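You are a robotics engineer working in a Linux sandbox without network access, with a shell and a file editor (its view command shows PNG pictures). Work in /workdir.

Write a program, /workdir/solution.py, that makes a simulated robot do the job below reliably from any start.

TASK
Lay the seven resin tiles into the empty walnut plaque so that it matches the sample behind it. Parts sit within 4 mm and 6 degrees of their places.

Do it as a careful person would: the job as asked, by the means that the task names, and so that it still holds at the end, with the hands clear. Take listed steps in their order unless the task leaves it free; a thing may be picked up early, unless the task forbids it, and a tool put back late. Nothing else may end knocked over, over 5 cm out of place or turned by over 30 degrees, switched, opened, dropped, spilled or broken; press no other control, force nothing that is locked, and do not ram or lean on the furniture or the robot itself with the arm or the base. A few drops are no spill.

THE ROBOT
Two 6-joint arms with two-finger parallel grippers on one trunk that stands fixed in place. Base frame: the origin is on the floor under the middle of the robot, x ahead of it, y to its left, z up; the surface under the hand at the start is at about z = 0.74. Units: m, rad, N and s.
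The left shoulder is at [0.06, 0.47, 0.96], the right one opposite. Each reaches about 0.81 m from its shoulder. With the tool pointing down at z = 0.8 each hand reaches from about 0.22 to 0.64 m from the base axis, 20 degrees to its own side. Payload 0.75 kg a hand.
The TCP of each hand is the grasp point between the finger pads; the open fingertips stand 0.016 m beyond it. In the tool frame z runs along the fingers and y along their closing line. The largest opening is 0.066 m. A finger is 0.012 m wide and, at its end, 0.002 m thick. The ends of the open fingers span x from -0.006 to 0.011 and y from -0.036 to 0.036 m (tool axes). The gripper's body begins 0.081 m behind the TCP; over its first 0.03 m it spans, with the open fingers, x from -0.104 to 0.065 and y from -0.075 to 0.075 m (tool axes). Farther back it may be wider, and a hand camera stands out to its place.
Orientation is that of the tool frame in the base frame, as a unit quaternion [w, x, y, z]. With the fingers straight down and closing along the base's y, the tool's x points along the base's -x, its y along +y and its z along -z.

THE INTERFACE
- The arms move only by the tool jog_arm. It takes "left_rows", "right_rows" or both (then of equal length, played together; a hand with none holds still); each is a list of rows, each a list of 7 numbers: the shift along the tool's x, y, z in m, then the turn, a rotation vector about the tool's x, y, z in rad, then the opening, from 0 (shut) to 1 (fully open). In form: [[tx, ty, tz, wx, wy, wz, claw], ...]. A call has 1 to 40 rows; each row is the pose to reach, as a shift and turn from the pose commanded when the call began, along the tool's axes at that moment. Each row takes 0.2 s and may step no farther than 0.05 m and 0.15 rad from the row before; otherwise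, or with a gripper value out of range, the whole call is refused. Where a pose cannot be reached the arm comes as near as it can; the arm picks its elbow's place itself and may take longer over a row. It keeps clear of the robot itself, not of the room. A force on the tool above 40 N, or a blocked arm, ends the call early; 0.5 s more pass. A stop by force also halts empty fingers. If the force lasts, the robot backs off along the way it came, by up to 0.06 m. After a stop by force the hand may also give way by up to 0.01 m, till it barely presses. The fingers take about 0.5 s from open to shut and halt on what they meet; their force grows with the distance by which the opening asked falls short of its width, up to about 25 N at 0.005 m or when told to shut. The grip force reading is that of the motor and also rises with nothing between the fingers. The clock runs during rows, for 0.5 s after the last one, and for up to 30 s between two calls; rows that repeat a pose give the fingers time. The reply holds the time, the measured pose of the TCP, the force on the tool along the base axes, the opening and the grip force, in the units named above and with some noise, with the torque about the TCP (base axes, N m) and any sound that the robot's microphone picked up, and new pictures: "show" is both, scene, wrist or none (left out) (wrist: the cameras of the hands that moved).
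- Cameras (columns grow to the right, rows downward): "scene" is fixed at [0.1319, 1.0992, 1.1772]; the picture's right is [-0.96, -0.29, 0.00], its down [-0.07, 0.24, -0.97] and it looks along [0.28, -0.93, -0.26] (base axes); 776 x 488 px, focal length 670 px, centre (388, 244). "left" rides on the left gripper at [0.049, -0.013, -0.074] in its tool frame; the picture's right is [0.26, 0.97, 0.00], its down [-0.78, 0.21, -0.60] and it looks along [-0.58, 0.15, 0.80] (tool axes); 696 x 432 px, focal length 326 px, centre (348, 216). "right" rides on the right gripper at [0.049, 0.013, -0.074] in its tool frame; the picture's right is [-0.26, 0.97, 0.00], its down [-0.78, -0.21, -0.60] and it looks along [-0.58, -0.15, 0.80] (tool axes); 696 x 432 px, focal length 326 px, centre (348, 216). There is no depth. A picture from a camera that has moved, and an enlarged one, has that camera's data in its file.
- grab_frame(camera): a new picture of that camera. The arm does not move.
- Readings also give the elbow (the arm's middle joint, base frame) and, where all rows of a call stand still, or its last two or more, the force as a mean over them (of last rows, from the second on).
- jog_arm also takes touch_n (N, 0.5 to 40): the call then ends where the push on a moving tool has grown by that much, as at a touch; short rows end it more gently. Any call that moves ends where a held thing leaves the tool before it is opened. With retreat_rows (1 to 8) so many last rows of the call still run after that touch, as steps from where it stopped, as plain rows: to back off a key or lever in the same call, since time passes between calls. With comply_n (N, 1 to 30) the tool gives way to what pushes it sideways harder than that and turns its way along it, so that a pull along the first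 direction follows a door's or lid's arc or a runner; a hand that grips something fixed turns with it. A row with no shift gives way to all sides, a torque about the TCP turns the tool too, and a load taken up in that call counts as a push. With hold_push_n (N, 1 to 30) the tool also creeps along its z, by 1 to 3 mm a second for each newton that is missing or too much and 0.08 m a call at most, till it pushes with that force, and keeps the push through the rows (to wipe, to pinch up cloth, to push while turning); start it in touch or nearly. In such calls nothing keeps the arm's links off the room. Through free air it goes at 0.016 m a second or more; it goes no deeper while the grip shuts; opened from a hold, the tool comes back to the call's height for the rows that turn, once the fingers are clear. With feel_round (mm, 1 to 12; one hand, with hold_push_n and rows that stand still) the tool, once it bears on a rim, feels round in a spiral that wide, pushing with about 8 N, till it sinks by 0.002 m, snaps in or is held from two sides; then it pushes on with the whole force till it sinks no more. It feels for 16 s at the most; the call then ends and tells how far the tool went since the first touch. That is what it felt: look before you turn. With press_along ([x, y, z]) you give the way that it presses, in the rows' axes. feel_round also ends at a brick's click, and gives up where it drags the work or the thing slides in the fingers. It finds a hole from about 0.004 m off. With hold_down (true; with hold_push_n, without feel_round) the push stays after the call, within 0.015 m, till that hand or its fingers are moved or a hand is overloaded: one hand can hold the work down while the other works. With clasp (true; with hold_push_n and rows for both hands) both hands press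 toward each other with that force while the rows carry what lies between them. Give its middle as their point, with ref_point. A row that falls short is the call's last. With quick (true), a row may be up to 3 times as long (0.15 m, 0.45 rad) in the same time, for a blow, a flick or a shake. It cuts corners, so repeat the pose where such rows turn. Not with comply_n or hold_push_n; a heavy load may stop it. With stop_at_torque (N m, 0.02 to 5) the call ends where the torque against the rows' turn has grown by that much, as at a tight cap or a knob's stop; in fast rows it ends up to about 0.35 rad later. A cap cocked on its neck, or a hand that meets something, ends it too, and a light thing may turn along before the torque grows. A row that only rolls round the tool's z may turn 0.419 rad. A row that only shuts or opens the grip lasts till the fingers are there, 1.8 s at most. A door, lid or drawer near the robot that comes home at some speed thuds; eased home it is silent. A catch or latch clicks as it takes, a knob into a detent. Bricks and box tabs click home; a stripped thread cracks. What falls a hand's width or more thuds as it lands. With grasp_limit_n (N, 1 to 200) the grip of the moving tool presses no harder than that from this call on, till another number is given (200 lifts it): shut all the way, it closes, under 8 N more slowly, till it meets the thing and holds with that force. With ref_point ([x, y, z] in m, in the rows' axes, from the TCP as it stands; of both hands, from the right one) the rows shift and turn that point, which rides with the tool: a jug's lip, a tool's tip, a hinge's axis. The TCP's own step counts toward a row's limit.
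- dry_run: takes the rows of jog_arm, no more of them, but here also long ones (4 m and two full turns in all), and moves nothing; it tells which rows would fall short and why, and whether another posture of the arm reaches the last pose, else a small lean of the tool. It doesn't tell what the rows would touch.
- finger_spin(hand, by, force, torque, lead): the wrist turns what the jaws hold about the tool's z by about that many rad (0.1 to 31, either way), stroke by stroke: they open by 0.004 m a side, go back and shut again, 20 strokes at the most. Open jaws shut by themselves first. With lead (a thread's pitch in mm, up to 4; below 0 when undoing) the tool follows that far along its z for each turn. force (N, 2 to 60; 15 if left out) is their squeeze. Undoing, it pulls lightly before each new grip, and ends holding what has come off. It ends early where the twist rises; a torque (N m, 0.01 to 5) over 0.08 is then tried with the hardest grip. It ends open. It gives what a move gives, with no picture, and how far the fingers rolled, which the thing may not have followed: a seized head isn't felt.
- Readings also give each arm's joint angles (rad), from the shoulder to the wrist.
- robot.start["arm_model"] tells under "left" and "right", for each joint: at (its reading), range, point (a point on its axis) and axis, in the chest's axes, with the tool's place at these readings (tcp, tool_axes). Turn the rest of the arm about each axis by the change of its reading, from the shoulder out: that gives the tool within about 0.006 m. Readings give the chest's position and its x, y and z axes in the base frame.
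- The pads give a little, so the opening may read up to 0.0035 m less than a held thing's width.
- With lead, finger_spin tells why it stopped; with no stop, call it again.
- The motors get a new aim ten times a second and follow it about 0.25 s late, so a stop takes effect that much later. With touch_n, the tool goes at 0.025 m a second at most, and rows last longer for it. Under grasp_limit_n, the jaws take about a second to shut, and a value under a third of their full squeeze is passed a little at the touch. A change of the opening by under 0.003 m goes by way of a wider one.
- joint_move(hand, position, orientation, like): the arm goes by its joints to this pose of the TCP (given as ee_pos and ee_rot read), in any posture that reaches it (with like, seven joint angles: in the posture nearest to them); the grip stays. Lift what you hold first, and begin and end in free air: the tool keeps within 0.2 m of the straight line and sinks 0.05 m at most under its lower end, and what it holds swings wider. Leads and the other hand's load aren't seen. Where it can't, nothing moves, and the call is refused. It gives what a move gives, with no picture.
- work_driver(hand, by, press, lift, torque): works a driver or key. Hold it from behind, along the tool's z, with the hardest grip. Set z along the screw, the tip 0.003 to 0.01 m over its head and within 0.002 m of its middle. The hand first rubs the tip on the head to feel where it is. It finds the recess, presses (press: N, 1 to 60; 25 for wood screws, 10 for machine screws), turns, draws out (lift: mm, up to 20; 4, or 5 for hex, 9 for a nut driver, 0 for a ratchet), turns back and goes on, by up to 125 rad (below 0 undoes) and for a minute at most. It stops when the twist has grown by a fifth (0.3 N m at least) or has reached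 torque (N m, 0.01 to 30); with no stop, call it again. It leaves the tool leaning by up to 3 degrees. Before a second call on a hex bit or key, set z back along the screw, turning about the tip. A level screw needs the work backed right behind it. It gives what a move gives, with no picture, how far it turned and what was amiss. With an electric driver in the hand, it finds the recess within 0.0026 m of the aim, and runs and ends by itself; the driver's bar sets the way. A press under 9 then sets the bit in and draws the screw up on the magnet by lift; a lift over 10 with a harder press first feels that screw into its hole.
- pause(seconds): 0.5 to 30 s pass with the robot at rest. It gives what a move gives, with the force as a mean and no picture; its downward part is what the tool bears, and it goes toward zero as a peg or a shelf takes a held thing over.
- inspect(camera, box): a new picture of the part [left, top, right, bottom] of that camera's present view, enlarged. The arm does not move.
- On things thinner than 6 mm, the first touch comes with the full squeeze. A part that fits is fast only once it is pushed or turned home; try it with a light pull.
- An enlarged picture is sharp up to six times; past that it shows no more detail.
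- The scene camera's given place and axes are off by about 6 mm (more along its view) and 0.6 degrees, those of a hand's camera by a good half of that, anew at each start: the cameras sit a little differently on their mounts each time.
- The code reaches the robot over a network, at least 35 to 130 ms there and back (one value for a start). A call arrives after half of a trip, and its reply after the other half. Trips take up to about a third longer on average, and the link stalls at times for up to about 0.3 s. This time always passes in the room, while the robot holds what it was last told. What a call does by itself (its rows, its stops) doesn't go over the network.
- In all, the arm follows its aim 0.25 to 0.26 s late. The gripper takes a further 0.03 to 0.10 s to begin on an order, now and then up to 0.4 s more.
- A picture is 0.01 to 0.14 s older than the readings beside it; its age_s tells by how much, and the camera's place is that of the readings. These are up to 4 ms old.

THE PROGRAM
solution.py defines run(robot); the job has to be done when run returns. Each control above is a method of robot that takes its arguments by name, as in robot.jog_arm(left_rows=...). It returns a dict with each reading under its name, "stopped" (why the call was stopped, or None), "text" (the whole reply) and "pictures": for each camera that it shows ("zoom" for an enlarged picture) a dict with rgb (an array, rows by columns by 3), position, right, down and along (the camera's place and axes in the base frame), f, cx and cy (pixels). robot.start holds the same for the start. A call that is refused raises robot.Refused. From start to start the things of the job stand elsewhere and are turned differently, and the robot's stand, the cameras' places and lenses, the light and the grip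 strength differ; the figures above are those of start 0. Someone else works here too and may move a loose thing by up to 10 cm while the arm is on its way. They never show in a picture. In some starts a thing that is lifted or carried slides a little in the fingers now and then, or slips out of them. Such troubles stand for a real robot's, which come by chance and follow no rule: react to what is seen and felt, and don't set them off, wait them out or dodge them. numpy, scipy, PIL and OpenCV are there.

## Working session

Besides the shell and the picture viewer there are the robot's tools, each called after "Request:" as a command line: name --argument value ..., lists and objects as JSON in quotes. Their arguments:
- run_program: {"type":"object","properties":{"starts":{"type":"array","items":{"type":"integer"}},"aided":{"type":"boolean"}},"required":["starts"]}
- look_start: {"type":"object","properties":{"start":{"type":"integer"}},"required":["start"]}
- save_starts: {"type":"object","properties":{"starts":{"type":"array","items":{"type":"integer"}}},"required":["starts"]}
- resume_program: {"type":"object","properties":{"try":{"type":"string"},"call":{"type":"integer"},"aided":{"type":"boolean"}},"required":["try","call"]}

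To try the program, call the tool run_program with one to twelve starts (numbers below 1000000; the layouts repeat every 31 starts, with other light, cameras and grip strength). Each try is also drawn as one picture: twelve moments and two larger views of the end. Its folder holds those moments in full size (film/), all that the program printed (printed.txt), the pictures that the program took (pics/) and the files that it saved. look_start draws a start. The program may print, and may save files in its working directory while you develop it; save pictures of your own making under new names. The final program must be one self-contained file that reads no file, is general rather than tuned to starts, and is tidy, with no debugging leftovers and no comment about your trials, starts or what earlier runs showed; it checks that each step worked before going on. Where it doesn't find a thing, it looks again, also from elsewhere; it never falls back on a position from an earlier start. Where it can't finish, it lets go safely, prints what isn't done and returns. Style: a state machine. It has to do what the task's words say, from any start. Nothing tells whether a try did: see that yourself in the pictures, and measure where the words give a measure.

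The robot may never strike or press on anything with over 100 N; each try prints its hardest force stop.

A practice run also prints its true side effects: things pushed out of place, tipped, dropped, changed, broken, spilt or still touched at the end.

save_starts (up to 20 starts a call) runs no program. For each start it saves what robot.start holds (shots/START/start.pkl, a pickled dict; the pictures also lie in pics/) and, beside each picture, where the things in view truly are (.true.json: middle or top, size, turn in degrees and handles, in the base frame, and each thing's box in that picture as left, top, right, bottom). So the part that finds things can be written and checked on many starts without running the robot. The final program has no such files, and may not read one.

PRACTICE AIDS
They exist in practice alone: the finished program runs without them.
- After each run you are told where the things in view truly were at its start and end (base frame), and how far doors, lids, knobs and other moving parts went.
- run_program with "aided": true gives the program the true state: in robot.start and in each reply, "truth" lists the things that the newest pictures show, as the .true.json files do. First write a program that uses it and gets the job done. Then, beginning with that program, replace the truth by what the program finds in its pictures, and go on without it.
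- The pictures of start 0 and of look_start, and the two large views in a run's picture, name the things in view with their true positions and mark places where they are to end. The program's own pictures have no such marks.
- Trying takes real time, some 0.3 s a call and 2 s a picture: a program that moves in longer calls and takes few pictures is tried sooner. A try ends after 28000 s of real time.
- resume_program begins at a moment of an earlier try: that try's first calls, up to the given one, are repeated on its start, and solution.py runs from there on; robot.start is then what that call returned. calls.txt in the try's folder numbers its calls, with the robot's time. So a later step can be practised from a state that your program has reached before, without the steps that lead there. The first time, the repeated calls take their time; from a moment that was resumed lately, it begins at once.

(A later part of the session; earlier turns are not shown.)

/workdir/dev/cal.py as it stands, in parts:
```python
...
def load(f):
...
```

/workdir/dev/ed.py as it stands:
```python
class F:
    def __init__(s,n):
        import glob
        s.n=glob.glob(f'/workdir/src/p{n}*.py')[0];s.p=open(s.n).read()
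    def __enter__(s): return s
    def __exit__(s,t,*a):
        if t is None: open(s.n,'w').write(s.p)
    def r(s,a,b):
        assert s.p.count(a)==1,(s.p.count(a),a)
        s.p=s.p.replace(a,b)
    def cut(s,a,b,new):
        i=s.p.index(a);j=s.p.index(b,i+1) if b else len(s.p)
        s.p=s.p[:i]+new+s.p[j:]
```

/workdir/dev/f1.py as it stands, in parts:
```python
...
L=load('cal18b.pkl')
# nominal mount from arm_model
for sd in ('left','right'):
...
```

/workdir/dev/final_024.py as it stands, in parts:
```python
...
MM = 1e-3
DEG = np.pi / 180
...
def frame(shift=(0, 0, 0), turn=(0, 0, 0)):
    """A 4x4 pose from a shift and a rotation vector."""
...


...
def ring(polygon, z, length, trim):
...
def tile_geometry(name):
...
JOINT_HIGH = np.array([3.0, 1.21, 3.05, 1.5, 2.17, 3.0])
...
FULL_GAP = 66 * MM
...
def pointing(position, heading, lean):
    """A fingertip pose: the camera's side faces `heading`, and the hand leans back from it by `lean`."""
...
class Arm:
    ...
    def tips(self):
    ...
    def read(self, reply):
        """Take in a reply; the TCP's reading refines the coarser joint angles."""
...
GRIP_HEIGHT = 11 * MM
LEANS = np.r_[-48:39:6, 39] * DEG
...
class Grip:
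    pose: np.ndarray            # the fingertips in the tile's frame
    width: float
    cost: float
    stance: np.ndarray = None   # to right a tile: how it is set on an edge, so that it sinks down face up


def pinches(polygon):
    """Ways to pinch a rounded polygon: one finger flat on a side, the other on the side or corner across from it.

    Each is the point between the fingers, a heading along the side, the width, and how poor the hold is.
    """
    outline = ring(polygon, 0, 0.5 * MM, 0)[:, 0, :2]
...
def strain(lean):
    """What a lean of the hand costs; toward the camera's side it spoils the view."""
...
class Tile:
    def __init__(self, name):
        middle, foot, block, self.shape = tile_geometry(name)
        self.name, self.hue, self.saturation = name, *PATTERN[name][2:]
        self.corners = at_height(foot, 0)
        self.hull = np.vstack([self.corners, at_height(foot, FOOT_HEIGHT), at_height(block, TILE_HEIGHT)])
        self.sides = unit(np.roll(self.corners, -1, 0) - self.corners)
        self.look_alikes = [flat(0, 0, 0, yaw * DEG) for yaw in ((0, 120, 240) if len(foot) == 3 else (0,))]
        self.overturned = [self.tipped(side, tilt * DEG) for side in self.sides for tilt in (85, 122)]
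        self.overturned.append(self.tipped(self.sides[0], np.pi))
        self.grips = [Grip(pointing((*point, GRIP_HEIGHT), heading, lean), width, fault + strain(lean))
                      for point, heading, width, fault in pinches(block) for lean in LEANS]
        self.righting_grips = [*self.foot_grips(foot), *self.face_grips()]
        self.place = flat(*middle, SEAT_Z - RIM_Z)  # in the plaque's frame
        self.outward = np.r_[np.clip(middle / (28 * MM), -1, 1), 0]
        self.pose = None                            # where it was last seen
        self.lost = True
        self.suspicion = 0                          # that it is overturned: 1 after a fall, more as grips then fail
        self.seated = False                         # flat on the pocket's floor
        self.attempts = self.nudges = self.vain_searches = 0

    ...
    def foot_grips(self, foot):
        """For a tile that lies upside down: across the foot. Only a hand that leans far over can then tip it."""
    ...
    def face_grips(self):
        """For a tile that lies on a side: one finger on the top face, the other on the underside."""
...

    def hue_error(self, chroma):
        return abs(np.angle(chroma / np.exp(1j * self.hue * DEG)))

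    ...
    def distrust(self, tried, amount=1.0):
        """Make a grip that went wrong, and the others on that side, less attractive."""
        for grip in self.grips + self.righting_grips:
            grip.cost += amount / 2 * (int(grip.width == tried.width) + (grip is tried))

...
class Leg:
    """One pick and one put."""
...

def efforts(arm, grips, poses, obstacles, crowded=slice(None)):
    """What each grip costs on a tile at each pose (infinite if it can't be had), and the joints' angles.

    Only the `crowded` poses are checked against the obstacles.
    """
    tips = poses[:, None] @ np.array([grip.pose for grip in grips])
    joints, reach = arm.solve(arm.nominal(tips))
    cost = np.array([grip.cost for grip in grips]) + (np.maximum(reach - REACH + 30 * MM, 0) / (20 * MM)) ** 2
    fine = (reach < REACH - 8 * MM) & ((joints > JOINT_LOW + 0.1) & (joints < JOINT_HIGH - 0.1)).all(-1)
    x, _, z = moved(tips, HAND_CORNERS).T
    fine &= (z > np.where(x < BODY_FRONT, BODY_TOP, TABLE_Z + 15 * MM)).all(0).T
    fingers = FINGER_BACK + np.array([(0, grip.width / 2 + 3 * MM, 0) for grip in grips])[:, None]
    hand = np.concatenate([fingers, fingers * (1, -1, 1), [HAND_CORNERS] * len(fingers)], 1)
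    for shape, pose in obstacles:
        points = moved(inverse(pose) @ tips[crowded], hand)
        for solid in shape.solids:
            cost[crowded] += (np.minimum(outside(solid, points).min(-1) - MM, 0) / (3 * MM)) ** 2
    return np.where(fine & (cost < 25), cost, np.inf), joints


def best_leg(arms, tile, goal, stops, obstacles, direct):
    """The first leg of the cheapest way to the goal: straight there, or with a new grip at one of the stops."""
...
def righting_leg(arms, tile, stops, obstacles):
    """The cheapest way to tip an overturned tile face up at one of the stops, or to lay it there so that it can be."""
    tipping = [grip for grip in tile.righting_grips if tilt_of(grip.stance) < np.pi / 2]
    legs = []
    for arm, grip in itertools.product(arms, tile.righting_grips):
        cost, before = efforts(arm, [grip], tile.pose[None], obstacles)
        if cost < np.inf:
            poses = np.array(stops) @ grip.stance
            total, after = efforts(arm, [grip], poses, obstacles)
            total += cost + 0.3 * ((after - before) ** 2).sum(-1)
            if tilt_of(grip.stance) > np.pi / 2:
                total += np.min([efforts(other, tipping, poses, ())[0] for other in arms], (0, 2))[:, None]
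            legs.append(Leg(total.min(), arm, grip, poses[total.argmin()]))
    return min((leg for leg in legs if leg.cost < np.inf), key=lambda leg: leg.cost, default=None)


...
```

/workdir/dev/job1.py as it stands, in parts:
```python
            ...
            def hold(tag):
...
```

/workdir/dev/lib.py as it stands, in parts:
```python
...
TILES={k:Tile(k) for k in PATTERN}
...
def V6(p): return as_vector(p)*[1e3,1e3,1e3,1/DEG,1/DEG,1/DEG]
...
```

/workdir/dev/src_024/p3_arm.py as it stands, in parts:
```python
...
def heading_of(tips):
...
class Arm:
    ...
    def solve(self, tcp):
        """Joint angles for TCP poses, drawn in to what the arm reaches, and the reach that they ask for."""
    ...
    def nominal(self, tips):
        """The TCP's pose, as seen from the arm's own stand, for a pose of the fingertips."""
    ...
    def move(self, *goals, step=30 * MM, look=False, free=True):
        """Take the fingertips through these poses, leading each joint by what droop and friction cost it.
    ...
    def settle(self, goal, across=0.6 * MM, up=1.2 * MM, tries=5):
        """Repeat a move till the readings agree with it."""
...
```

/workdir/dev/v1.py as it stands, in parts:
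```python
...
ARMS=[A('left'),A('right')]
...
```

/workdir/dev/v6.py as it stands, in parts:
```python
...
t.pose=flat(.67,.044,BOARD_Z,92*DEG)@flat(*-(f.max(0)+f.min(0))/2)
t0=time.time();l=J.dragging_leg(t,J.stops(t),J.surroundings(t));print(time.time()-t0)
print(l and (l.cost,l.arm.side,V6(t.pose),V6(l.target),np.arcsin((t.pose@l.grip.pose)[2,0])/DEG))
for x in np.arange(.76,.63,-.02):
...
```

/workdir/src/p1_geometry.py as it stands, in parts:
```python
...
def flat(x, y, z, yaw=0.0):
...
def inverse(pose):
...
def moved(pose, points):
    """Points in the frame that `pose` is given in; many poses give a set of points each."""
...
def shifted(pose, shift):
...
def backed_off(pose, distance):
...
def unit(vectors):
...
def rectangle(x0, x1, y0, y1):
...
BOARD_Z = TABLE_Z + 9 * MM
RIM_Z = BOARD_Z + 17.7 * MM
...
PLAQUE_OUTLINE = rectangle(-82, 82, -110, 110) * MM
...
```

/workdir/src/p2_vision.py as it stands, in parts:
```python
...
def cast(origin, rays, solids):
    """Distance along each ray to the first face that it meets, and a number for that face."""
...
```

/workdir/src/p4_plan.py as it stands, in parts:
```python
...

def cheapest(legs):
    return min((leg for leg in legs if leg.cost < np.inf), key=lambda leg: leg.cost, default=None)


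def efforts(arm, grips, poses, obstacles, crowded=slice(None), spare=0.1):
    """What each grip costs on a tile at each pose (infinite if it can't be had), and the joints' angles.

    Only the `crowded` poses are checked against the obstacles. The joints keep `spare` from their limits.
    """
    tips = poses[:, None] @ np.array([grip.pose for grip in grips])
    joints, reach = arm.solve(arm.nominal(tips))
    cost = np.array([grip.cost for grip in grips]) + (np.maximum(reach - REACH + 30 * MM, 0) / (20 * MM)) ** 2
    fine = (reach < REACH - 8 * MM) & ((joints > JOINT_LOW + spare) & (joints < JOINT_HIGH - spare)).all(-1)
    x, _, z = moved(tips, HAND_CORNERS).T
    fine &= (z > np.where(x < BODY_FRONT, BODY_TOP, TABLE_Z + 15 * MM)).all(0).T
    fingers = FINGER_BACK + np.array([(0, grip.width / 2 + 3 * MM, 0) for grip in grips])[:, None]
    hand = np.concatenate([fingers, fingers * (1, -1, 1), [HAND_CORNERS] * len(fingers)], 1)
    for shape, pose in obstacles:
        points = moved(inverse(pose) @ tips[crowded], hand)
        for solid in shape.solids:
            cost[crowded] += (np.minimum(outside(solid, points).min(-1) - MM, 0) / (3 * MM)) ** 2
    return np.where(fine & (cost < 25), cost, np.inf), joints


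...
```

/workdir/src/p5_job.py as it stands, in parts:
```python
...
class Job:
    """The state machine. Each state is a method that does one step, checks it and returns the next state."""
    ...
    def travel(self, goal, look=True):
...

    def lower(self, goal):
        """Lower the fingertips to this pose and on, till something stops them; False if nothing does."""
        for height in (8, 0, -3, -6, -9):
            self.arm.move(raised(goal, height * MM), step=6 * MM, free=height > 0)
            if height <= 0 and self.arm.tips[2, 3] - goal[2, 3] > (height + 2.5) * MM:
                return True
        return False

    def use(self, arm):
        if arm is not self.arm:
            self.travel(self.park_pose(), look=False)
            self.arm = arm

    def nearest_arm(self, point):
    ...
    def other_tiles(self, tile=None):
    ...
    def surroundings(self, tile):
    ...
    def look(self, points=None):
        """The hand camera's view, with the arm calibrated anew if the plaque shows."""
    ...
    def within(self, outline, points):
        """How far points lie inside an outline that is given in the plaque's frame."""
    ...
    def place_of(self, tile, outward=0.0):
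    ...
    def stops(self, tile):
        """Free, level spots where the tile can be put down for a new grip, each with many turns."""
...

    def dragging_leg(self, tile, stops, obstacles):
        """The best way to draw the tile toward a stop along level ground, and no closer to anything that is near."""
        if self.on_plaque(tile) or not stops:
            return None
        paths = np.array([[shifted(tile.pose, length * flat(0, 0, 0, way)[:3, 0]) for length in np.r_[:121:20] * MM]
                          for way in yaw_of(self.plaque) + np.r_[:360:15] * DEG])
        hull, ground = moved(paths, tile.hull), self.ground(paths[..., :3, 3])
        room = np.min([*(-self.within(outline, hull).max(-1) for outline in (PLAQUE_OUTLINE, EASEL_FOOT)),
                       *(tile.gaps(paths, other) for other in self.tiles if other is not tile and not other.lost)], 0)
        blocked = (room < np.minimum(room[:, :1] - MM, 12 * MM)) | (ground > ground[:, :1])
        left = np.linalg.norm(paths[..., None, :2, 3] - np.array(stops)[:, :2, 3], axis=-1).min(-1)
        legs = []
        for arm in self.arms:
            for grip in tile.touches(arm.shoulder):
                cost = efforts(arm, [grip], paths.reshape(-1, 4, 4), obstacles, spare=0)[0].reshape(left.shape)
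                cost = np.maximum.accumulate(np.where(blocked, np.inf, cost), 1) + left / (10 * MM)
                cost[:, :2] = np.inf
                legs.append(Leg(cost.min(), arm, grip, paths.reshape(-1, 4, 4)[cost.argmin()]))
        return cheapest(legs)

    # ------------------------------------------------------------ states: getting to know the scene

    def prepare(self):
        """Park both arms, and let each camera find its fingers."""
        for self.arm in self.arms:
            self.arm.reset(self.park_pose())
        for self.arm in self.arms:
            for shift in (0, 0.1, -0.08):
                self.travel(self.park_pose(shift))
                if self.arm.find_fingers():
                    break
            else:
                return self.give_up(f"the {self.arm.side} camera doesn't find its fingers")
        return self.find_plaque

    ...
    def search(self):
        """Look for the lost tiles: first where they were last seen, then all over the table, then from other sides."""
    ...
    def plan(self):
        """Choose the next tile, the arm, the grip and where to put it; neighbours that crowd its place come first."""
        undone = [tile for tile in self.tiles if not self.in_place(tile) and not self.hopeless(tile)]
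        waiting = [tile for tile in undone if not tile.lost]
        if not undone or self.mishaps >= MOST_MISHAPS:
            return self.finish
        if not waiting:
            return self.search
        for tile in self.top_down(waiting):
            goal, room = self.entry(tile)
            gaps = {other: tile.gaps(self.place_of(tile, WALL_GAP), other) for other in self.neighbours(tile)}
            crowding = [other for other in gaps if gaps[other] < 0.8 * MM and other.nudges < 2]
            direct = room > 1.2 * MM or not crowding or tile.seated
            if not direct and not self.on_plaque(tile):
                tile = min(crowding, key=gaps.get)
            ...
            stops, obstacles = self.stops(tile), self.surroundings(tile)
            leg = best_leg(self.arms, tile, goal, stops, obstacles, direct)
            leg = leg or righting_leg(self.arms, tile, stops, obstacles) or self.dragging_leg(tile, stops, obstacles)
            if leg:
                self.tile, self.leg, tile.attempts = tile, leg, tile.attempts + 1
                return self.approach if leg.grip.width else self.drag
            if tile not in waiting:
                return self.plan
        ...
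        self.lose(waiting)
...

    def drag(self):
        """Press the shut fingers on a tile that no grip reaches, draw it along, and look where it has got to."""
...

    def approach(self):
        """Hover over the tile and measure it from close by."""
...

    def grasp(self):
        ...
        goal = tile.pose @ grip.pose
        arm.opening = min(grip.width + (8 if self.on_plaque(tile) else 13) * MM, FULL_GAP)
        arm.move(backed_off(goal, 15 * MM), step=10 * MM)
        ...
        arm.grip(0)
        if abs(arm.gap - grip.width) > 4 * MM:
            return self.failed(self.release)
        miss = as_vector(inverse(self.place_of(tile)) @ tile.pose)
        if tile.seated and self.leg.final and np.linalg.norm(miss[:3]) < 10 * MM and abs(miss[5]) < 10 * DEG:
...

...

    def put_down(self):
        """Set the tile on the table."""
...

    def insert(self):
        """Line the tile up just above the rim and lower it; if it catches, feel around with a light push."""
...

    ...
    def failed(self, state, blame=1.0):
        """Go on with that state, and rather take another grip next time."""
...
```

View /tmp/a.png

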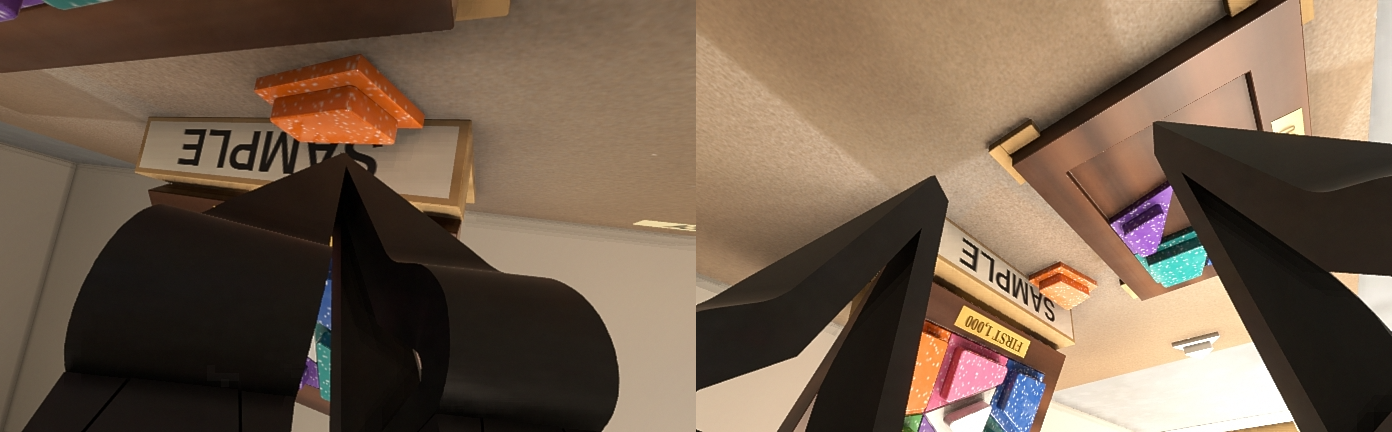

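```bash
cd /workdir; sed -n '1p;284,286p;322,327p' runs/030_start327/calls.txt; wc -l runs/030_start327/calls.txt; cat > solution.py <<'E'
import numpy as np
from scipy.spatial.transform import Rotation
def run(robot):
    r = robot.pause(seconds=0.5)
    def go(d, n):
        nonlocal r
        R = Rotation.from_quat(np.roll(r["left_ee_rot"], -1)).as_matrix()
        v = R.T @ np.array(d) / 1e3
        r = robot.jog_arm(left_rows=[[*(v * k / n), 0, 0, 0, 0] for k in range(1, n + 1)], show="wrist")
        print(d, r["left_ee_pos"], r["left_ft_force"], r["left_joint angles"], r["stopped"], [(t["centre"], t["yaw"]) for t in r["truth"] if t["name"].startswith("orange")])
    for _ in range(6):
        go((0, 0, -4), 2)
    for _ in range(4):
        go((-8, 18, 0), 4)
E
```

```text
1 1.8 s joint_move
284 680.1 s jog_arm
285 681.2 s pause
286 681.2 s grab_frame
322 800.0 s jog_arm
323 800.1 s inspect
324 803.1 s jog_arm
325 803.2 s inspect
326 808.5 s jog_arm
327 811.2 s jog_arm
510 runs/030_start327/calls.txt
```

Request:
resume_program --try "030_start327" --call 327 --aided true

```text
start 327: the program ran to its end; ended at 823 s after 11 calls; force stops 0; side effects: inlay board is still touched; picture: runs/031_start327/film.png
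truly, at the start (base frame, m): green inlay tile middle [0.458, 0.189, 0.758], turned -60.0 degrees; pink inlay tile middle [0.486, 0.289, 0.758], turned -165.0 degrees; orange inlay tile middle [0.57, 0.193, 0.758], turned -25.0 degrees; white inlay tile middle [0.596, 0.295, 0.758], turned -156.0 degrees; teal inlay tile middle [0.468, -0.205, 0.758], turned -170.0 degrees; purple inlay tile middle [0.51, -0.351, 0.758], turned -109.0 degrees; blue inlay tile middle [0.588, -0.208, 0.758], turned -144.0 degrees; empty walnut plaque middle [0.532, -0.01, 0.758], turned -90.0 degrees; inlay work board middle [0.672, -0.01, 0.748], turned -90.0 degrees
truly, at the end (base frame, m): green inlay tile middle [0.472, 0.202, 0.758], turned -46.0 degrees; pink inlay tile middle [0.486, 0.289, 0.758], turned -165.0 degrees; orange inlay tile middle [0.67, 0.043, 0.758], turned 2.0 degrees; white inlay tile middle [0.596, 0.295, 0.758], turned -156.0 degrees; teal inlay tile middle [0.554, 0.046, 0.771], turned -90.0 degrees; purple inlay tile middle [0.56, -0.013, 0.771], turned -90.0 degrees; blue inlay tile middle [0.508, 0.046, 0.771], turned -90.0 degrees; inlay work board middle [0.672, -0.01, 0.748], turned -90.0 degrees; empty walnut plaque middle [0.532, -0.01, 0.758], turned -90.0 degrees; finished sample middle [0.772, -0.01, 0.846], turned -90.0 degrees
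(0, 0, -4) [0.6459, 0.0445, 0.7868] [-12.9, 10.4, 4.9] [0.648, 1.131, 0.0, 0.836, -0.22, 0.326, 0.222] None [([0.67, 0.044, 0.758], 2.0)]
(0, 0, -4) [0.6471, 0.0436, 0.7869] [-8.2, 6.9, 6.4] [0.648, 1.136, 0.0, 0.833, -0.223, 0.316, 0.223] None [([0.67, 0.044, 0.758], 2.0)]
(0, 0, -4) [0.6483, 0.0426, 0.7865] [-11.4, 9.3, 8.2] [0.648, 1.143, 0.0, 0.822, -0.223, 0.312, 0.223] None [([0.67, 0.044, 0.758], 2.0)]
(0, 0, -4) [0.6497, 0.0412, 0.7866] [-4.8, 3.2, 7.3] [0.648, 1.15, 0.0, 0.812, -0.225, 0.307, 0.223] None [([0.67, 0.044, 0.758], 2.0)]
(0, 0, -4) [0.6505, 0.0407, 0.7866] [-9.6, 9.3, 9.1] [0.648, 1.154, 0.0, 0.812, -0.23, 0.297, 0.225] None [([0.67, 0.044, 0.758], 2.0)]
(0, 0, -4) [0.6521, 0.0396, 0.7863] [-7.9, 8.6, 9.8] [0.648, 1.161, 0.0, 0.799, -0.234, 0.293, 0.227] None [([0.67, 0.044, 0.758], 2.0)]
(-8, 18, 0) [0.6441, 0.0519, 0.786] [8.6, -8.4, 5.3] [0.635, 1.093, 0.0, 0.949, -0.267, 0.199, 0.255] None [([0.67, 0.044, 0.758], 2.0)]
(-8, 18, 0) [0.631, 0.0717, 0.7715] [11.4, -11.9, -2.3] [0.621, 1.044, 0.0, 1.094, -0.316, 0.129, 0.3] None [([0.67, 0.043, 0.758], 2.0)]
(-8, 18, 0) [0.6239, 0.0887, 0.7753] [8.0, -11.7, -2.3] [0.602, 0.983, 0.0, 1.213, -0.372, 0.063, 0.353] None [([0.67, 0.043, 0.758], 2.0)]
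(-8, 18, 0) [0.6133, 0.109, 0.7696] [5.8, -7.3, -3.7] [0.579, 0.937, 0.0, 1.325, -0.489, 0.01, 0.45] None [([0.67, 0.043, 0.758], 2.0)]
```

```bash
cd /workdir; cp dev/final_024.py solution.py; cp dev/src_024/p1* dev/src_024/p4* src/; cd dev; python - <<'E'
import pickle,glob,json,re
s=pickle.load(open(sorted(glob.glob('/workdir/shots/*/start.pkl'))[0],'rb'))
print(re.findall(r"'range': \[[^]]*\]",str(s['arm_model']['left'])))
from ed import F
old=open('src_024/p5_job.py').read()
with F(5) as f:
    f.cut('    def lower(self, goal)','    def use(self','')
    f.cut('    def dragging_leg(','    # ------------------------------------------------------------ states: getting','')
    f.cut('    def drag(self)','    def approach(self','')
    f.cut('    def put_down(self)','    def insert(self',old[old.index('    def put_down(self)'):old.index('    def insert(self')])
    f.r('''            leg = best_leg(self.arms, tile, goal, stops, obstacles, direct)
            leg = leg or righting_leg(self.arms, tile, stops, obstacles) or self.dragging_leg(tile, stops, obstacles)
''','''            leg = (best_leg(self.arms, tile, goal, stops, obstacles, direct)
                   or righting_leg(self.arms, tile, stops, obstacles)
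                   or fetching_leg(self.arms, tile, stops, obstacles))
''')
    f.r('return self.approach if leg.grip.width else self.drag','return self.approach')
    f.r('arm.opening = min(grip.width + (8','arm.opening = min(grip.width + grip.slack + (8')
    f.r('''        if abs(arm.gap - grip.width) > 4 * MM:
            return self.failed(self.release)
''','''        if not -4 * MM < arm.gap - grip.width < 4 * MM + grip.slack:
            return self.failed(self.release)
        if grip.skew:
            # The width tells how far the fingers have turned the tile square with them.
            turn = grip.skew * np.clip(1 - (arm.gap - grip.width) / grip.slack, 0, 1)
            self.held = frame(turn=turn * arm.tips[2, :3]) @ self.held
''')
with F(4) as f:
    f.r('''sinks down face up
''','''sinks down face up
    skew: float = 0.0           # to reach a far tile: how far the fingers are from square with the block

    @property
    def slack(self):
        """What the skew adds to the width."""
        return self.width * (1 / np.cos(self.skew) - 1) + 14 * MM * abs(np.tan(self.skew))
''')
    f.r('''        self.righting_grips = [*self.foot_grips(foot), *self.face_grips()]
''','''        self.righting_grips = [*self.foot_grips(foot), *self.face_grips()]
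        self.far_grips = [grip for grip in self.skew_grips(block) if grip.width + grip.slack < FULL_GAP - 6 * MM]
''')
    f.r('''    def hue_error(''','''    def skew_grips(self, block):
        """For a tile at the end of the arm's reach: leaning far over, askew, and off the middle of a long block."""
        for (point, heading, width, fault), shift, skew, lean in itertools.product(
                pinches(block), (0, -10 * MM), np.r_[-30:31:10] * DEG, LEANS[:3]):
            along = np.array([np.cos(heading), np.sin(heading)])
            if not shift or ((block - point) @ along).max() > 22 * MM > 0.6 * width:
                yield Grip(pointing((*point - shift * along, GRIP_HEIGHT), heading + skew, lean), width,
                           fault + strain(lean) + (skew / (20 * DEG)) ** 2 + bool(shift), skew=skew)

    def hue_error(''')
    f.r('(0, -10 * MM), np.r_','(0, 10 * MM), np.r_');f.r('point - shift * along','point + shift * along')
    f.r('for grip in self.grips + self.righting_grips:','for grip in self.grips + self.righting_grips + self.far_grips:')
    f.r('def efforts(arm, grips, poses, obstacles, crowded=slice(None)):','def efforts(arm, grips, poses, obstacles, crowded=slice(None), spare=0.1):')
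    f.r('''are checked against the obstacles.
''','''are checked against the obstacles. The joints keep `spare` from their limits.
''')
    f.r('JOINT_LOW + 0.1) & (joints < JOINT_HIGH - 0.1)','JOINT_LOW + spare) & (joints < JOINT_HIGH - spare)')
    f.r('(0, grip.width / 2 + 3 * MM, 0)','(0, (grip.width + grip.slack) / 2 + 3 * MM, 0)')
    f.r('''    return min((leg for leg in legs if leg.cost < np.inf), key=lambda leg: leg.cost, default=None)
''','''    return cheapest(legs)


def fetching_leg(arms, tile, stops, obstacles):
    """The cheapest way to bring a tile from beyond the usual grips' reach to one of the stops."""
    poses = np.array([tile.pose, *stops])
    legs = []
    for arm in arms:
        cost, before = efforts(arm, tile.far_grips, poses[:1], obstacles, spare=0)
        total, after = efforts(arm, tile.far_grips, poses, ())
        total += cost + 0.3 * ((after - before) ** 2).sum(-1)
        total[0] = np.inf
        stop, grip = np.unravel_index(total.argmin(), total.shape)
        legs.append(Leg(total.min(), arm, tile.far_grips[grip], poses[stop]))
    return cheapest(legs)
''')
    f.r('def efforts(','''def cheapest(legs):
    return min((leg for leg in legs if leg.cost < np.inf), key=lambda leg: leg.cost, default=None)


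def efforts(''')
E
sed -i 's/J.dragging_leg(t,/fetching_leg(ARMS,t,/g; s/np.arcsin((t.pose@l.grip.pose)\[2,0\])\/DEG/np.arcsin(l.grip.pose[2,0])\/DEG,l.grip.skew\/DEG,l.grip.width,ARMS[0].joints_for(t.pose@l.grip.pose),ARMS[0].joints_for(l.target@l.grip.pose)/' v6.py; cat >> v6.py <<'E'
for t in TILES.values():
    block=tile_geometry(t.name)[2];outline=ring(block,0,.5*MM,0)[:,0,:2]
    for p,h,w,f in pinches(block):
        al=np.array([np.cos(h),np.sin(h)]);n=np.array([-al[1],al[0]])
        pl,de=(outline-p)@al,(outline-p)@n
        prof=[np.ptp(de[abs(pl-x*MM)<.6*MM])*1e3 if (abs(pl-x*MM)<.6*MM).any() else 0 for x in (0,5,10,15)]
        if pl.max()>22*MM>.6*w: print(t.name,'h%.0f w%.1f'%(h/DEG,w*1e3),np.round(prof,1))
E
python v6.py
```

```text
["'range': [[-3.05433, 3.05433]"]
0.22474217414855957
None
0.76    |   |   |   |XXX|XXX|ddd|ddd
0.74    |   |   |   |XXX|ddd|ddd|ggg
0.72    |   |   |   |ddd|ddd|ggg|ggg
0.70    |   |   | d |ddd|ggg|ggg|ggg
0.68   X|  X|  d| gd|ggg|ggg|ggg|ggg
0.66 XXX|ddX|ddd|dgd|ggg|ggg|ggg|ggg
0.64    |   |   | gg|ggg|ggg|ggg|ggg
orange h-0 w31.9 [31.1 31.9 32.8 33.7]
orange h180 w31.9 [31.1 30.1 29.2 28.3]
orange h-170 w31.8 [31.  30.1 29.2 28.3]
orange h10 w31.8 [31.  31.9 32.8 33.7]
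green h-74 w36.4 [35.2 33.9 32.5 31. ]
pink h90 w35.6 [35.1 32.5 29.9 27.1]
pink h118 w34.7 [34.1 31.5 28.7 26.1]
purple h62 w26.4 [26.3 24.  21.2 18.6]
purple h-168 w36.2 [35.5 30.2 24.1 18.4]
```

```bash
cd /workdir/dev; python - <<'E'
import pickle,glob,json,re
s=pickle.load(open(sorted(glob.glob('/workdir/shots/*/start.pkl'))[0],'rb'))
print(s['arm_model']['left']['range'])
E
cat > v8.py <<'E'
from v1 import *
J=Job.__new__(Job);J.arms=ARMS;J.tiles=list(TILES.values());J.plaque=flat(.532,-.01,RIM_Z)
for t in J.tiles: t.pose=J.place_of(t);t.lost=False;t.seated=True
t=TILES['orange'];f=t.corners;t.seated=False
t.pose=flat(.67,.044,BOARD_Z,92*DEG)@flat(*-(f.max(0)+f.min(0))/2)
arm=ARMS[0];print(V6(t.pose))
JOINT_HIGH[1]=1.3
for g in t.far_grips:
    tips=t.pose@g.pose;j,r=arm.solve(arm.nominal(tips))
    if r<.604: print('head %.0f lean %.0f skew %.0f w %.0f c%.1f reach %.3f'%(heading_of(tips)/DEG,np.arcsin(tips[2,0])/DEG,g.skew/DEG,g.width*1e3,g.cost,r),j,[float(round(efforts(arm,[g],t.pose[None],o,spare=0)[0][0,0],1)) for o in ([],J.surroundings(t)[:1],J.surroundings(t)[1:2],J.surroundings(t)[2:])])
E
python v8.py
```

```text
[[-3.05433, 3.05433], [-1.81514, 1.22173], [0.0, 0.0], [0.03491, 3.10669], [-3.05433, 3.05433], [-1.8326, 2.19911], [-3.05433, 3.05433]]
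[672.58  40.66 749.     0.     0.    92.  ]
head 162 lean -48 skew -20 w 49 c7.3 reach 0.598 [-0.69  1.31  0.51  0.52  0.58 -0.7 ] [inf, inf, inf, inf]
head 122 lean -48 skew 30 w 32 c9.2 reach 0.602 [-0.49  1.34  0.45 -0.62  0.68  0.87] [inf, inf, inf, inf]
head 132 lean -48 skew 30 w 32 c8.2 reach 0.597 [-0.55  1.3   0.53 -0.42  0.53  0.56] [inf, inf, inf, inf]
head 122 lean -48 skew 20 w 32 c7.9 reach 0.601 [-0.5   1.34  0.45 -0.62  0.68  0.86] [inf, inf, inf, inf]
head 132 lean -48 skew 30 w 32 c9.2 reach 0.590 [-0.54  1.24  0.65 -0.48  0.49  0.64] [10.1, 10.1, inf, 10.1]
```

```bash
cd /workdir; cat > solution.py <<'E'
import numpy as np
from scipy.spatial.transform import Rotation
def run(robot):
    def say(r):
        print(r["time_s"], r["left_ee_pos"], r["left_finger_gap"], r["left_grasp_force"], r["stopped"], [(t["centre"], t["yaw"], t.get("tilt")) for t in r.get("truth", []) if t["name"].startswith("orange")])
    for _ in range(3):
        r = robot.jog_arm(left_rows=[[0] * 7] * 15, show="wrist"); say(r)
    for d in ((0, 0, 30), (-100, 0, 0), (0, 60, 0)):
        R = Rotation.from_quat(np.roll(r["left_ee_rot"], -1)).as_matrix()
        v = R.T @ np.array(d) / 1e3
        r = robot.jog_arm(left_rows=[[*(v * k / 4), 0, 0, 0, 0] for k in range(1, 5)], show="wrist"); say(r)
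E
cd dev; cat > v10.py <<'E'
import re,glob,collections,numpy as np
D=collections.defaultdict(list)
for f in sorted(glob.glob('/workdir/runs/0[12]*/out.txt')):
    if int(f.split('/')[-2][:3])<16: continue
    g=None
    for l in open(f):
        if 'plan>approach' in l: p=l.split('==')[1].split();key=(p[0],p[6]);g=None
        m=re.search(r'(grasp>lift|lift>carry|carry>\w+) gap (\S+) held (.*)',l)
        if m and 'RIGHT' not in p:
            if m[1]=='grasp>lift': g=float(m[2]);h=None
            elif m[1]=='lift>carry': h=np.array(m[3].split(),float)
            elif g and h is not None and float(m[2])>10: D[key].append((float(m[2])-g,*(np.array(m[3].split(),float)-h),g-float(key[1][1:])));g=None
for k,v in sorted(D.items()):
    v=np.array(v);n=np.linalg.norm(v[:,1:4],axis=1)
    print(k,len(v),'gap change med %.2f min %.1f'%(np.median(v[:,0]),v[:,0].min()),'shift med %.1f max %.1f'%(np.median(n),n.max()),'rot max %.0f'%np.abs(v[:,4:7]).max(),'gap-w %.1f'%np.median(v[:,7]))
E
python v10.py
```

```text
('blue', 'w42.3') 3 gap change med -0.10 min -0.4 shift med 0.2 max 0.2 rot max 1 gap-w 0.6
('blue', 'w43.4') 38 gap change med 0.00 min -0.4 shift med 0.3 max 6.6 rot max 6 gap-w -0.4
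('blue', 'w43.9') 19 gap change med 0.00 min 0.0 shift med 0.5 max 2.1 rot max 4 gap-w -0.3
('green', 'w36.4') 4 gap change med 0.00 min -0.5 shift med 0.2 max 1.1 rot max 3 gap-w 0.2
('green', 'w36.7') 13 gap change med 0.00 min -1.1 shift med 0.2 max 1.4 rot max 4 gap-w -1.0
('green', 'w43.2') 72 gap change med 0.00 min -0.7 shift med 0.2 max 3.9 rot max 4 gap-w -0.6
('orange', 'w31.8') 21 gap change med 0.00 min -0.6 shift med 0.2 max 0.6 rot max 2 gap-w -0.3
('orange', 'w31.9') 21 gap change med 0.00 min -0.5 shift med 0.2 max 0.9 rot max 3 gap-w -0.5
('orange', 'w49.3') 8 gap change med 0.00 min -0.5 shift med 0.4 max 2.6 rot max 6 gap-w 0.5
('orange', 'w50.3') 14 gap change med 0.00 min 0.0 shift med 0.1 max 0.4 rot max 1 gap-w -0.4
('pink', 'w34.7') 32 gap change med 0.00 min -0.3 shift med 0.3 max 1.2 rot max 4 gap-w -0.2
('pink', 'w35.6') 10 gap change med 0.00 min -0.1 shift med 0.5 max 4.0 rot max 2 gap-w -0.2
('pink', 'w52.6') 11 gap change med 0.00 min 0.0 shift med 0.2 max 2.3 rot max 1 gap-w -0.5
('purple', 'w26.4') 37 gap change med 0.00 min -1.5 shift med 0.3 max 6.4 rot max 8 gap-w -0.5
('purple', 'w36.2') 15 gap change med 0.00 min -0.1 shift med 0.2 max 2.0 rot max 4 gap-w -0.5
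('purple', 'w37.2') 11 gap change med 0.00 min -1.8 shift med 0.3 max 4.1 rot max 6 gap-w 0.4
('teal', 'w43.4') 49 gap change med 0.00 min 0.0 shift med 0.2 max 5.4 rot max 3 gap-w -0.4
('teal', 'w44.3') 1 gap change med 0.00 min 0.0 shift med 0.1 max 0.1 rot max 0 gap-w -2.1
('teal', 'w45.8') 13 gap change med 0.00 min 0.0 shift med 0.2 max 18.0 rot max 2 gap-w -0.3
('white', 'w32.2') 59 gap change med 0.00 min 0.0 shift med 0.2 max 6.9 rot max 4 gap-w -0.3
('white', 'w33.8') 8 gap change med 0.00 min 0.0 shift med 0.2 max 0.4 rot max 1 gap-w -0.3
```

Request:
resume_program --try "025_start327" --call 87 --aided true

```text
start 327: the program ran to its end; ended at 259 s after 6 calls; force stops 0; side effects: none; picture: runs/032_start327/film.png
truly, at the start (base frame, m): green inlay tile middle [0.458, 0.189, 0.758], turned -60.0 degrees; pink inlay tile middle [0.486, 0.289, 0.758], turned -165.0 degrees; orange inlay tile middle [0.57, 0.193, 0.758], turned -25.0 degrees; white inlay tile middle [0.596, 0.295, 0.758], turned -156.0 degrees; teal inlay tile middle [0.468, -0.205, 0.758], turned -170.0 degrees; purple inlay tile middle [0.51, -0.351, 0.758], turned -109.0 degrees; blue inlay tile middle [0.588, -0.208, 0.758], turned -144.0 degrees; empty walnut plaque middle [0.532, -0.01, 0.758], turned -90.0 degrees; inlay work board middle [0.672, -0.01, 0.748], turned -90.0 degrees
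truly, at the end (base frame, m): green inlay tile middle [0.458, 0.189, 0.758], turned -60.0 degrees; pink inlay tile middle [0.486, 0.289, 0.758], turned -165.0 degrees; orange inlay tile middle [0.649, 0.141, 0.758], turned -55.0 degrees; white inlay tile middle [0.596, 0.295, 0.758], turned -156.0 degrees; teal inlay tile middle [0.468, -0.205, 0.758], turned -170.0 degrees; purple inlay tile middle [0.51, -0.35, 0.758], turned -109.0 degrees; blue inlay tile middle [0.508, 0.046, 0.771], turned -90.0 degrees; empty walnut plaque middle [0.532, -0.01, 0.758], turned -90.0 degrees; inlay work board middle [0.672, -0.01, 0.748], turned -90.0 degrees; finished sample middle [0.772, -0.01, 0.846], turned -90.0 degrees
247.3 [0.6392, 0.1458, 0.795] 0.0487 32.6 None [([0.652, 0.145, 0.782], -50.0, 0)]
250.9 [0.6395, 0.1458, 0.7962] 0.0487 33.1 None [([0.652, 0.144, 0.783], -50.0, 0)]
254.4 [0.64, 0.1453, 0.7976] 0.0487 33.2 None [([0.653, 0.144, 0.784], -50.0, 0)]
256.7 [0.6392, 0.1457, 0.8229] 0.0001 25.7 stopped in row 4 (left hand): the held thing left the tool; the commanded pose is now the measured one [([0.649, 0.141, 0.758], -55.0, 0)]
258.0 [0.5397, 0.1468, 0.8172] 0.0001 25.7 None [([0.649, 0.141, 0.758], -55.0, 0)]
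259.4 [0.5371, 0.2042, 0.8174] 0.0001 25.3 None [([0.649, 0.141, 0.758], -55.0, 0)]
```

```bash
cd /workdir/dev; python - <<'E'
from ed import F
with F(4) as f:
    f.cut('    def skew_grips(','    def hue_error','''    def skew_grips(self, block):
        """For a tile at the end of the arm's reach: leaning far over, askew, and off the block's middle."""
        holds = [hold for aside in (-14, 0, 14) for hold in pinches(block, aside * MM) if hold[3] < 1]
        for (point, heading, width, fault), skew, lean in itertools.product(holds, np.r_[-30:31:10] * DEG, LEANS[:3]):
            yield Grip(pointing((*point, GRIP_HEIGHT), heading + skew, lean), width,
                       fault + strain(lean) + (skew / (20 * DEG)) ** 2, skew=skew)

''')
    f.r('def pinches(polygon):','def pinches(polygon, aside=0.0):')
    f.r('''the width, and how poor the hold is.
''','''the width, and how poor the hold is.
    The point is near the polygon's middle, or that far `aside` from it.
''')
    f.r('(abs(place - places.mean()) / (15 * MM))','((place - places.mean() - aside) / (15 * MM))')
E
python v6.py | head -9; cat > far.py <<'E'


_rng = np.random.default_rng()
_plan0 = Job.plan


def _plan_far(self):
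    S = self.__dict__.setdefault('_far', dict(n=0, tile=None, goal=None, phase=0, tries=0))
    while S['n'] < 7:
        S['tries'] += 1
        if S['phase'] == 0:
            t = self.tiles[S['n']]
            if t.lost: S['n'] += 1; continue
            arm = self.nearest_arm(t.pose[:3, 3])
            for _ in range(600):
                goal = self.plaque @ flat(_rng.uniform(.09, .17), arm.sign * _rng.uniform(.15, .3), BOARD_Z - RIM_Z, _rng.uniform(0, 7))
                way = unit((goal[:3, 3] - arm.shoulder) * (1, 1, 0))
                end = shifted(goal, way * (_rng.uniform(.722, .738) - np.linalg.norm((goal[:3, 3] - arm.shoulder)[:2])))
                if not 8 * MM < (end - goal)[:3, 3] @ way < 45 * MM: continue
                if self.within(rectangle(150, 330, -135, 135) * MM, moved(end, t.hull)).max() > 0: continue
                if min(-self.within(PLAQUE_OUTLINE, moved(p, t.hull)).max() for p in (goal, end)) < 22 * MM: continue
                if any(np.linalg.norm((p - q)[:2, 3]) < .09 for _, p in self.other_tiles(t) for q in (goal, end)): continue
                if efforts(arm, t.grips, goal[None], self.surroundings(t))[0].min() < 8: break
            else:
                S['n'] += 1; continue
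            S.update(tile=t, goal=goal, end=end, way=way, arm=arm, phase=1, tries=0)
        t = S['tile']
        if t.lost and S['tries'] < 9: return self.search
        if S['phase'] == 1 and S['tries'] < 9:
            if np.linalg.norm((t.pose - S['goal'])[:2, 3]) > 12 * MM:
                leg = best_leg(self.arms, t, S['goal'], self.stops(t), self.surroundings(t), True)
                if leg:
                    leg.final = False
                    self.tile, self.leg = t, leg
                    return self.approach
            else:
                arm, way = S['arm'], S['way']
                self.use(arm)
                h = np.arctan2(-way[1], -way[0])
                d = cast(moved(inverse(t.pose), t.pose[:3, 3] - .1 * way + (0, 0, .012)), (way @ t.pose[:3, :3])[None], t.shape.solids)[0][0]
                p = t.pose[:3, 3] - (.1 - d + .003) * way + (0, 0, .0125)
                arm.opening = 0
                self.travel(pointing(p - .012 * way + (0, 0, .02), h, -48 * DEG)); self.look()
                arm.move(pointing(p - .012 * way, h, -48 * DEG), step=5 * MM)
                arm.settle(pointing(p - .012 * way, h, -48 * DEG), 2 * MM, 1.5 * MM, 2)
                arm.move(pointing(p + (S['end'] - t.pose)[:3, 3] @ way * way, h, -48 * DEG), step=4 * MM, free=False)
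                arm.move(backed_off(arm.tips, 50 * MM), step=8 * MM, free=False)
                arm.opening = FULL_GAP
                t.pose, t.lost = S['end'], True
                S.update(phase=2, tries=0)
                print('# PUSHED', t.name)
                return self.search
        if S['phase'] == 2 and S['tries'] < 9 and np.linalg.norm((t.pose[:3, 3] - S['arm'].shoulder)[:2]) > .68:
            leg = fetching_leg(self.arms, t, self.stops(t), self.surroundings(t))
            print('# FETCH', t.name, 'dist %.3f' % np.linalg.norm((t.pose[:3, 3] - S['arm'].shoulder)[:2]), 'plain', bool(efforts(S['arm'], t.grips, t.pose[None], self.surroundings(t))[0].min() < 99), leg and round(leg.grip.skew / DEG))
            if leg:
                self.tile, self.leg = t, leg
                return self.approach
        t.attempts = 0
        S.update(n=S['n'] + 1, phase=0)
    return self.finish


_plan_far.__name__ = 'plan'
Job.plan = _plan_far
E
cd ..; cat src/p*.py dev/far.py dev/trace.py dev/rec.py > solution.py; python -m py_compile solution.py
```

```text
0.3412935733795166
None
0.76    |   |   |   |XXX|XXX|ddd|ddd
0.74    |   |   |   |dXX|ddd|ddd|ggg
0.72    |   |   |   |ddd|ddd|ggg|ggg
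0.70    |   |   | d |ddd|ggg|ggg|ggg
0.68   X|  X|  d| gd|ggg|ggg|ggg|ggg
0.66 XXX|ddX|ddd|dgd|ggg|ggg|ggg|ggg
0.64    |   |   | gg|ggg|ggg|ggg|ggg
```

Request:
run_program --starts '[3,17]' --aided true

```text
start 3: the program ran to its end; ended at 1052 s after 425 calls; force stops 0; side effects: none; picture: runs/033_start3/film.png
truly, at the start (base frame, m): green inlay tile middle [0.458, 0.189, 0.758], turned -60.0 degrees; pink inlay tile middle [0.486, 0.289, 0.758], turned -165.0 degrees; orange inlay tile middle [0.57, 0.193, 0.758], turned -25.0 degrees; white inlay tile middle [0.592, 0.293, 0.758], turned -60.0 degrees; teal inlay tile middle [0.468, -0.205, 0.758], turned -170.0 degrees; purple inlay tile middle [0.531, -0.396, 0.754], turned 11.0 degrees; blue inlay tile middle [0.587, -0.219, 0.758], turned -55.0 degrees; empty walnut plaque middle [0.532, -0.01, 0.758], turned -90.0 degrees; inlay work board middle [0.672, -0.01, 0.748], turned -90.0 degrees
truly, at the end (base frame, m): green inlay tile middle [0.346, -0.008, 0.749], turned -151.0 degrees; pink inlay tile middle [0.84, 0.152, 0.758], turned -115.0 degrees; orange inlay tile middle [0.329, -0.149, 0.749], turned 70.0 degrees; white inlay tile middle [0.462, 0.172, 0.758], turned -153.0 degrees; teal inlay tile middle [0.479, -0.202, 0.758], turned 44.0 degrees; purple inlay tile middle [0.476, -0.312, 0.758], turned -1.0 degrees; blue inlay tile middle [0.35, 0.132, 0.749], turned -61.0 degrees
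Not in place: blue, orange, teal, green, pink, purple, white.

start 17: the program ran to its end; ended at 821 s after 328 calls; force stops 0; side effects: none; picture: runs/033_start17/film.png
truly, at the start (base frame, m): green inlay tile middle [0.458, 0.189, 0.758], turned -60.0 degrees; pink inlay tile middle [0.486, 0.289, 0.758], turned -165.0 degrees; orange inlay tile middle [0.57, 0.193, 0.758], turned -25.0 degrees; white inlay tile middle [0.596, 0.295, 0.758], turned -156.0 degrees; teal inlay tile middle [0.468, -0.205, 0.758], turned -170.0 degrees; purple inlay tile middle [0.51, -0.351, 0.758], turned -109.0 degrees; blue inlay tile middle [0.588, -0.208, 0.758], turned -144.0 degrees; empty walnut plaque middle [0.532, -0.01, 0.758], turned -90.0 degrees; inlay work board middle [0.672, -0.01, 0.748], turned -90.0 degrees; finished sample middle [0.772, -0.01, 0.846], turned -90.0 degrees
truly, at the end (base frame, m): green inlay tile middle [0.343, -0.015, 0.749], turned -10.0 degrees; pink inlay tile middle [0.484, 0.177, 0.758], turned -72.0 degrees; orange inlay tile middle [0.342, -0.15, 0.749], turned 78.0 degrees; white inlay tile middle [0.482, 0.294, 0.758], turned 34.0 degrees; teal inlay tile middle [0.468, -0.205, 0.758], turned -170.0 degrees; purple inlay tile middle [0.51, -0.351, 0.758], turned -109.0 degrees; blue inlay tile middle [0.588, -0.208, 0.758], turned -144.0 degrees
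Not in place: blue, orange, teal, green, pink, purple, white.
```

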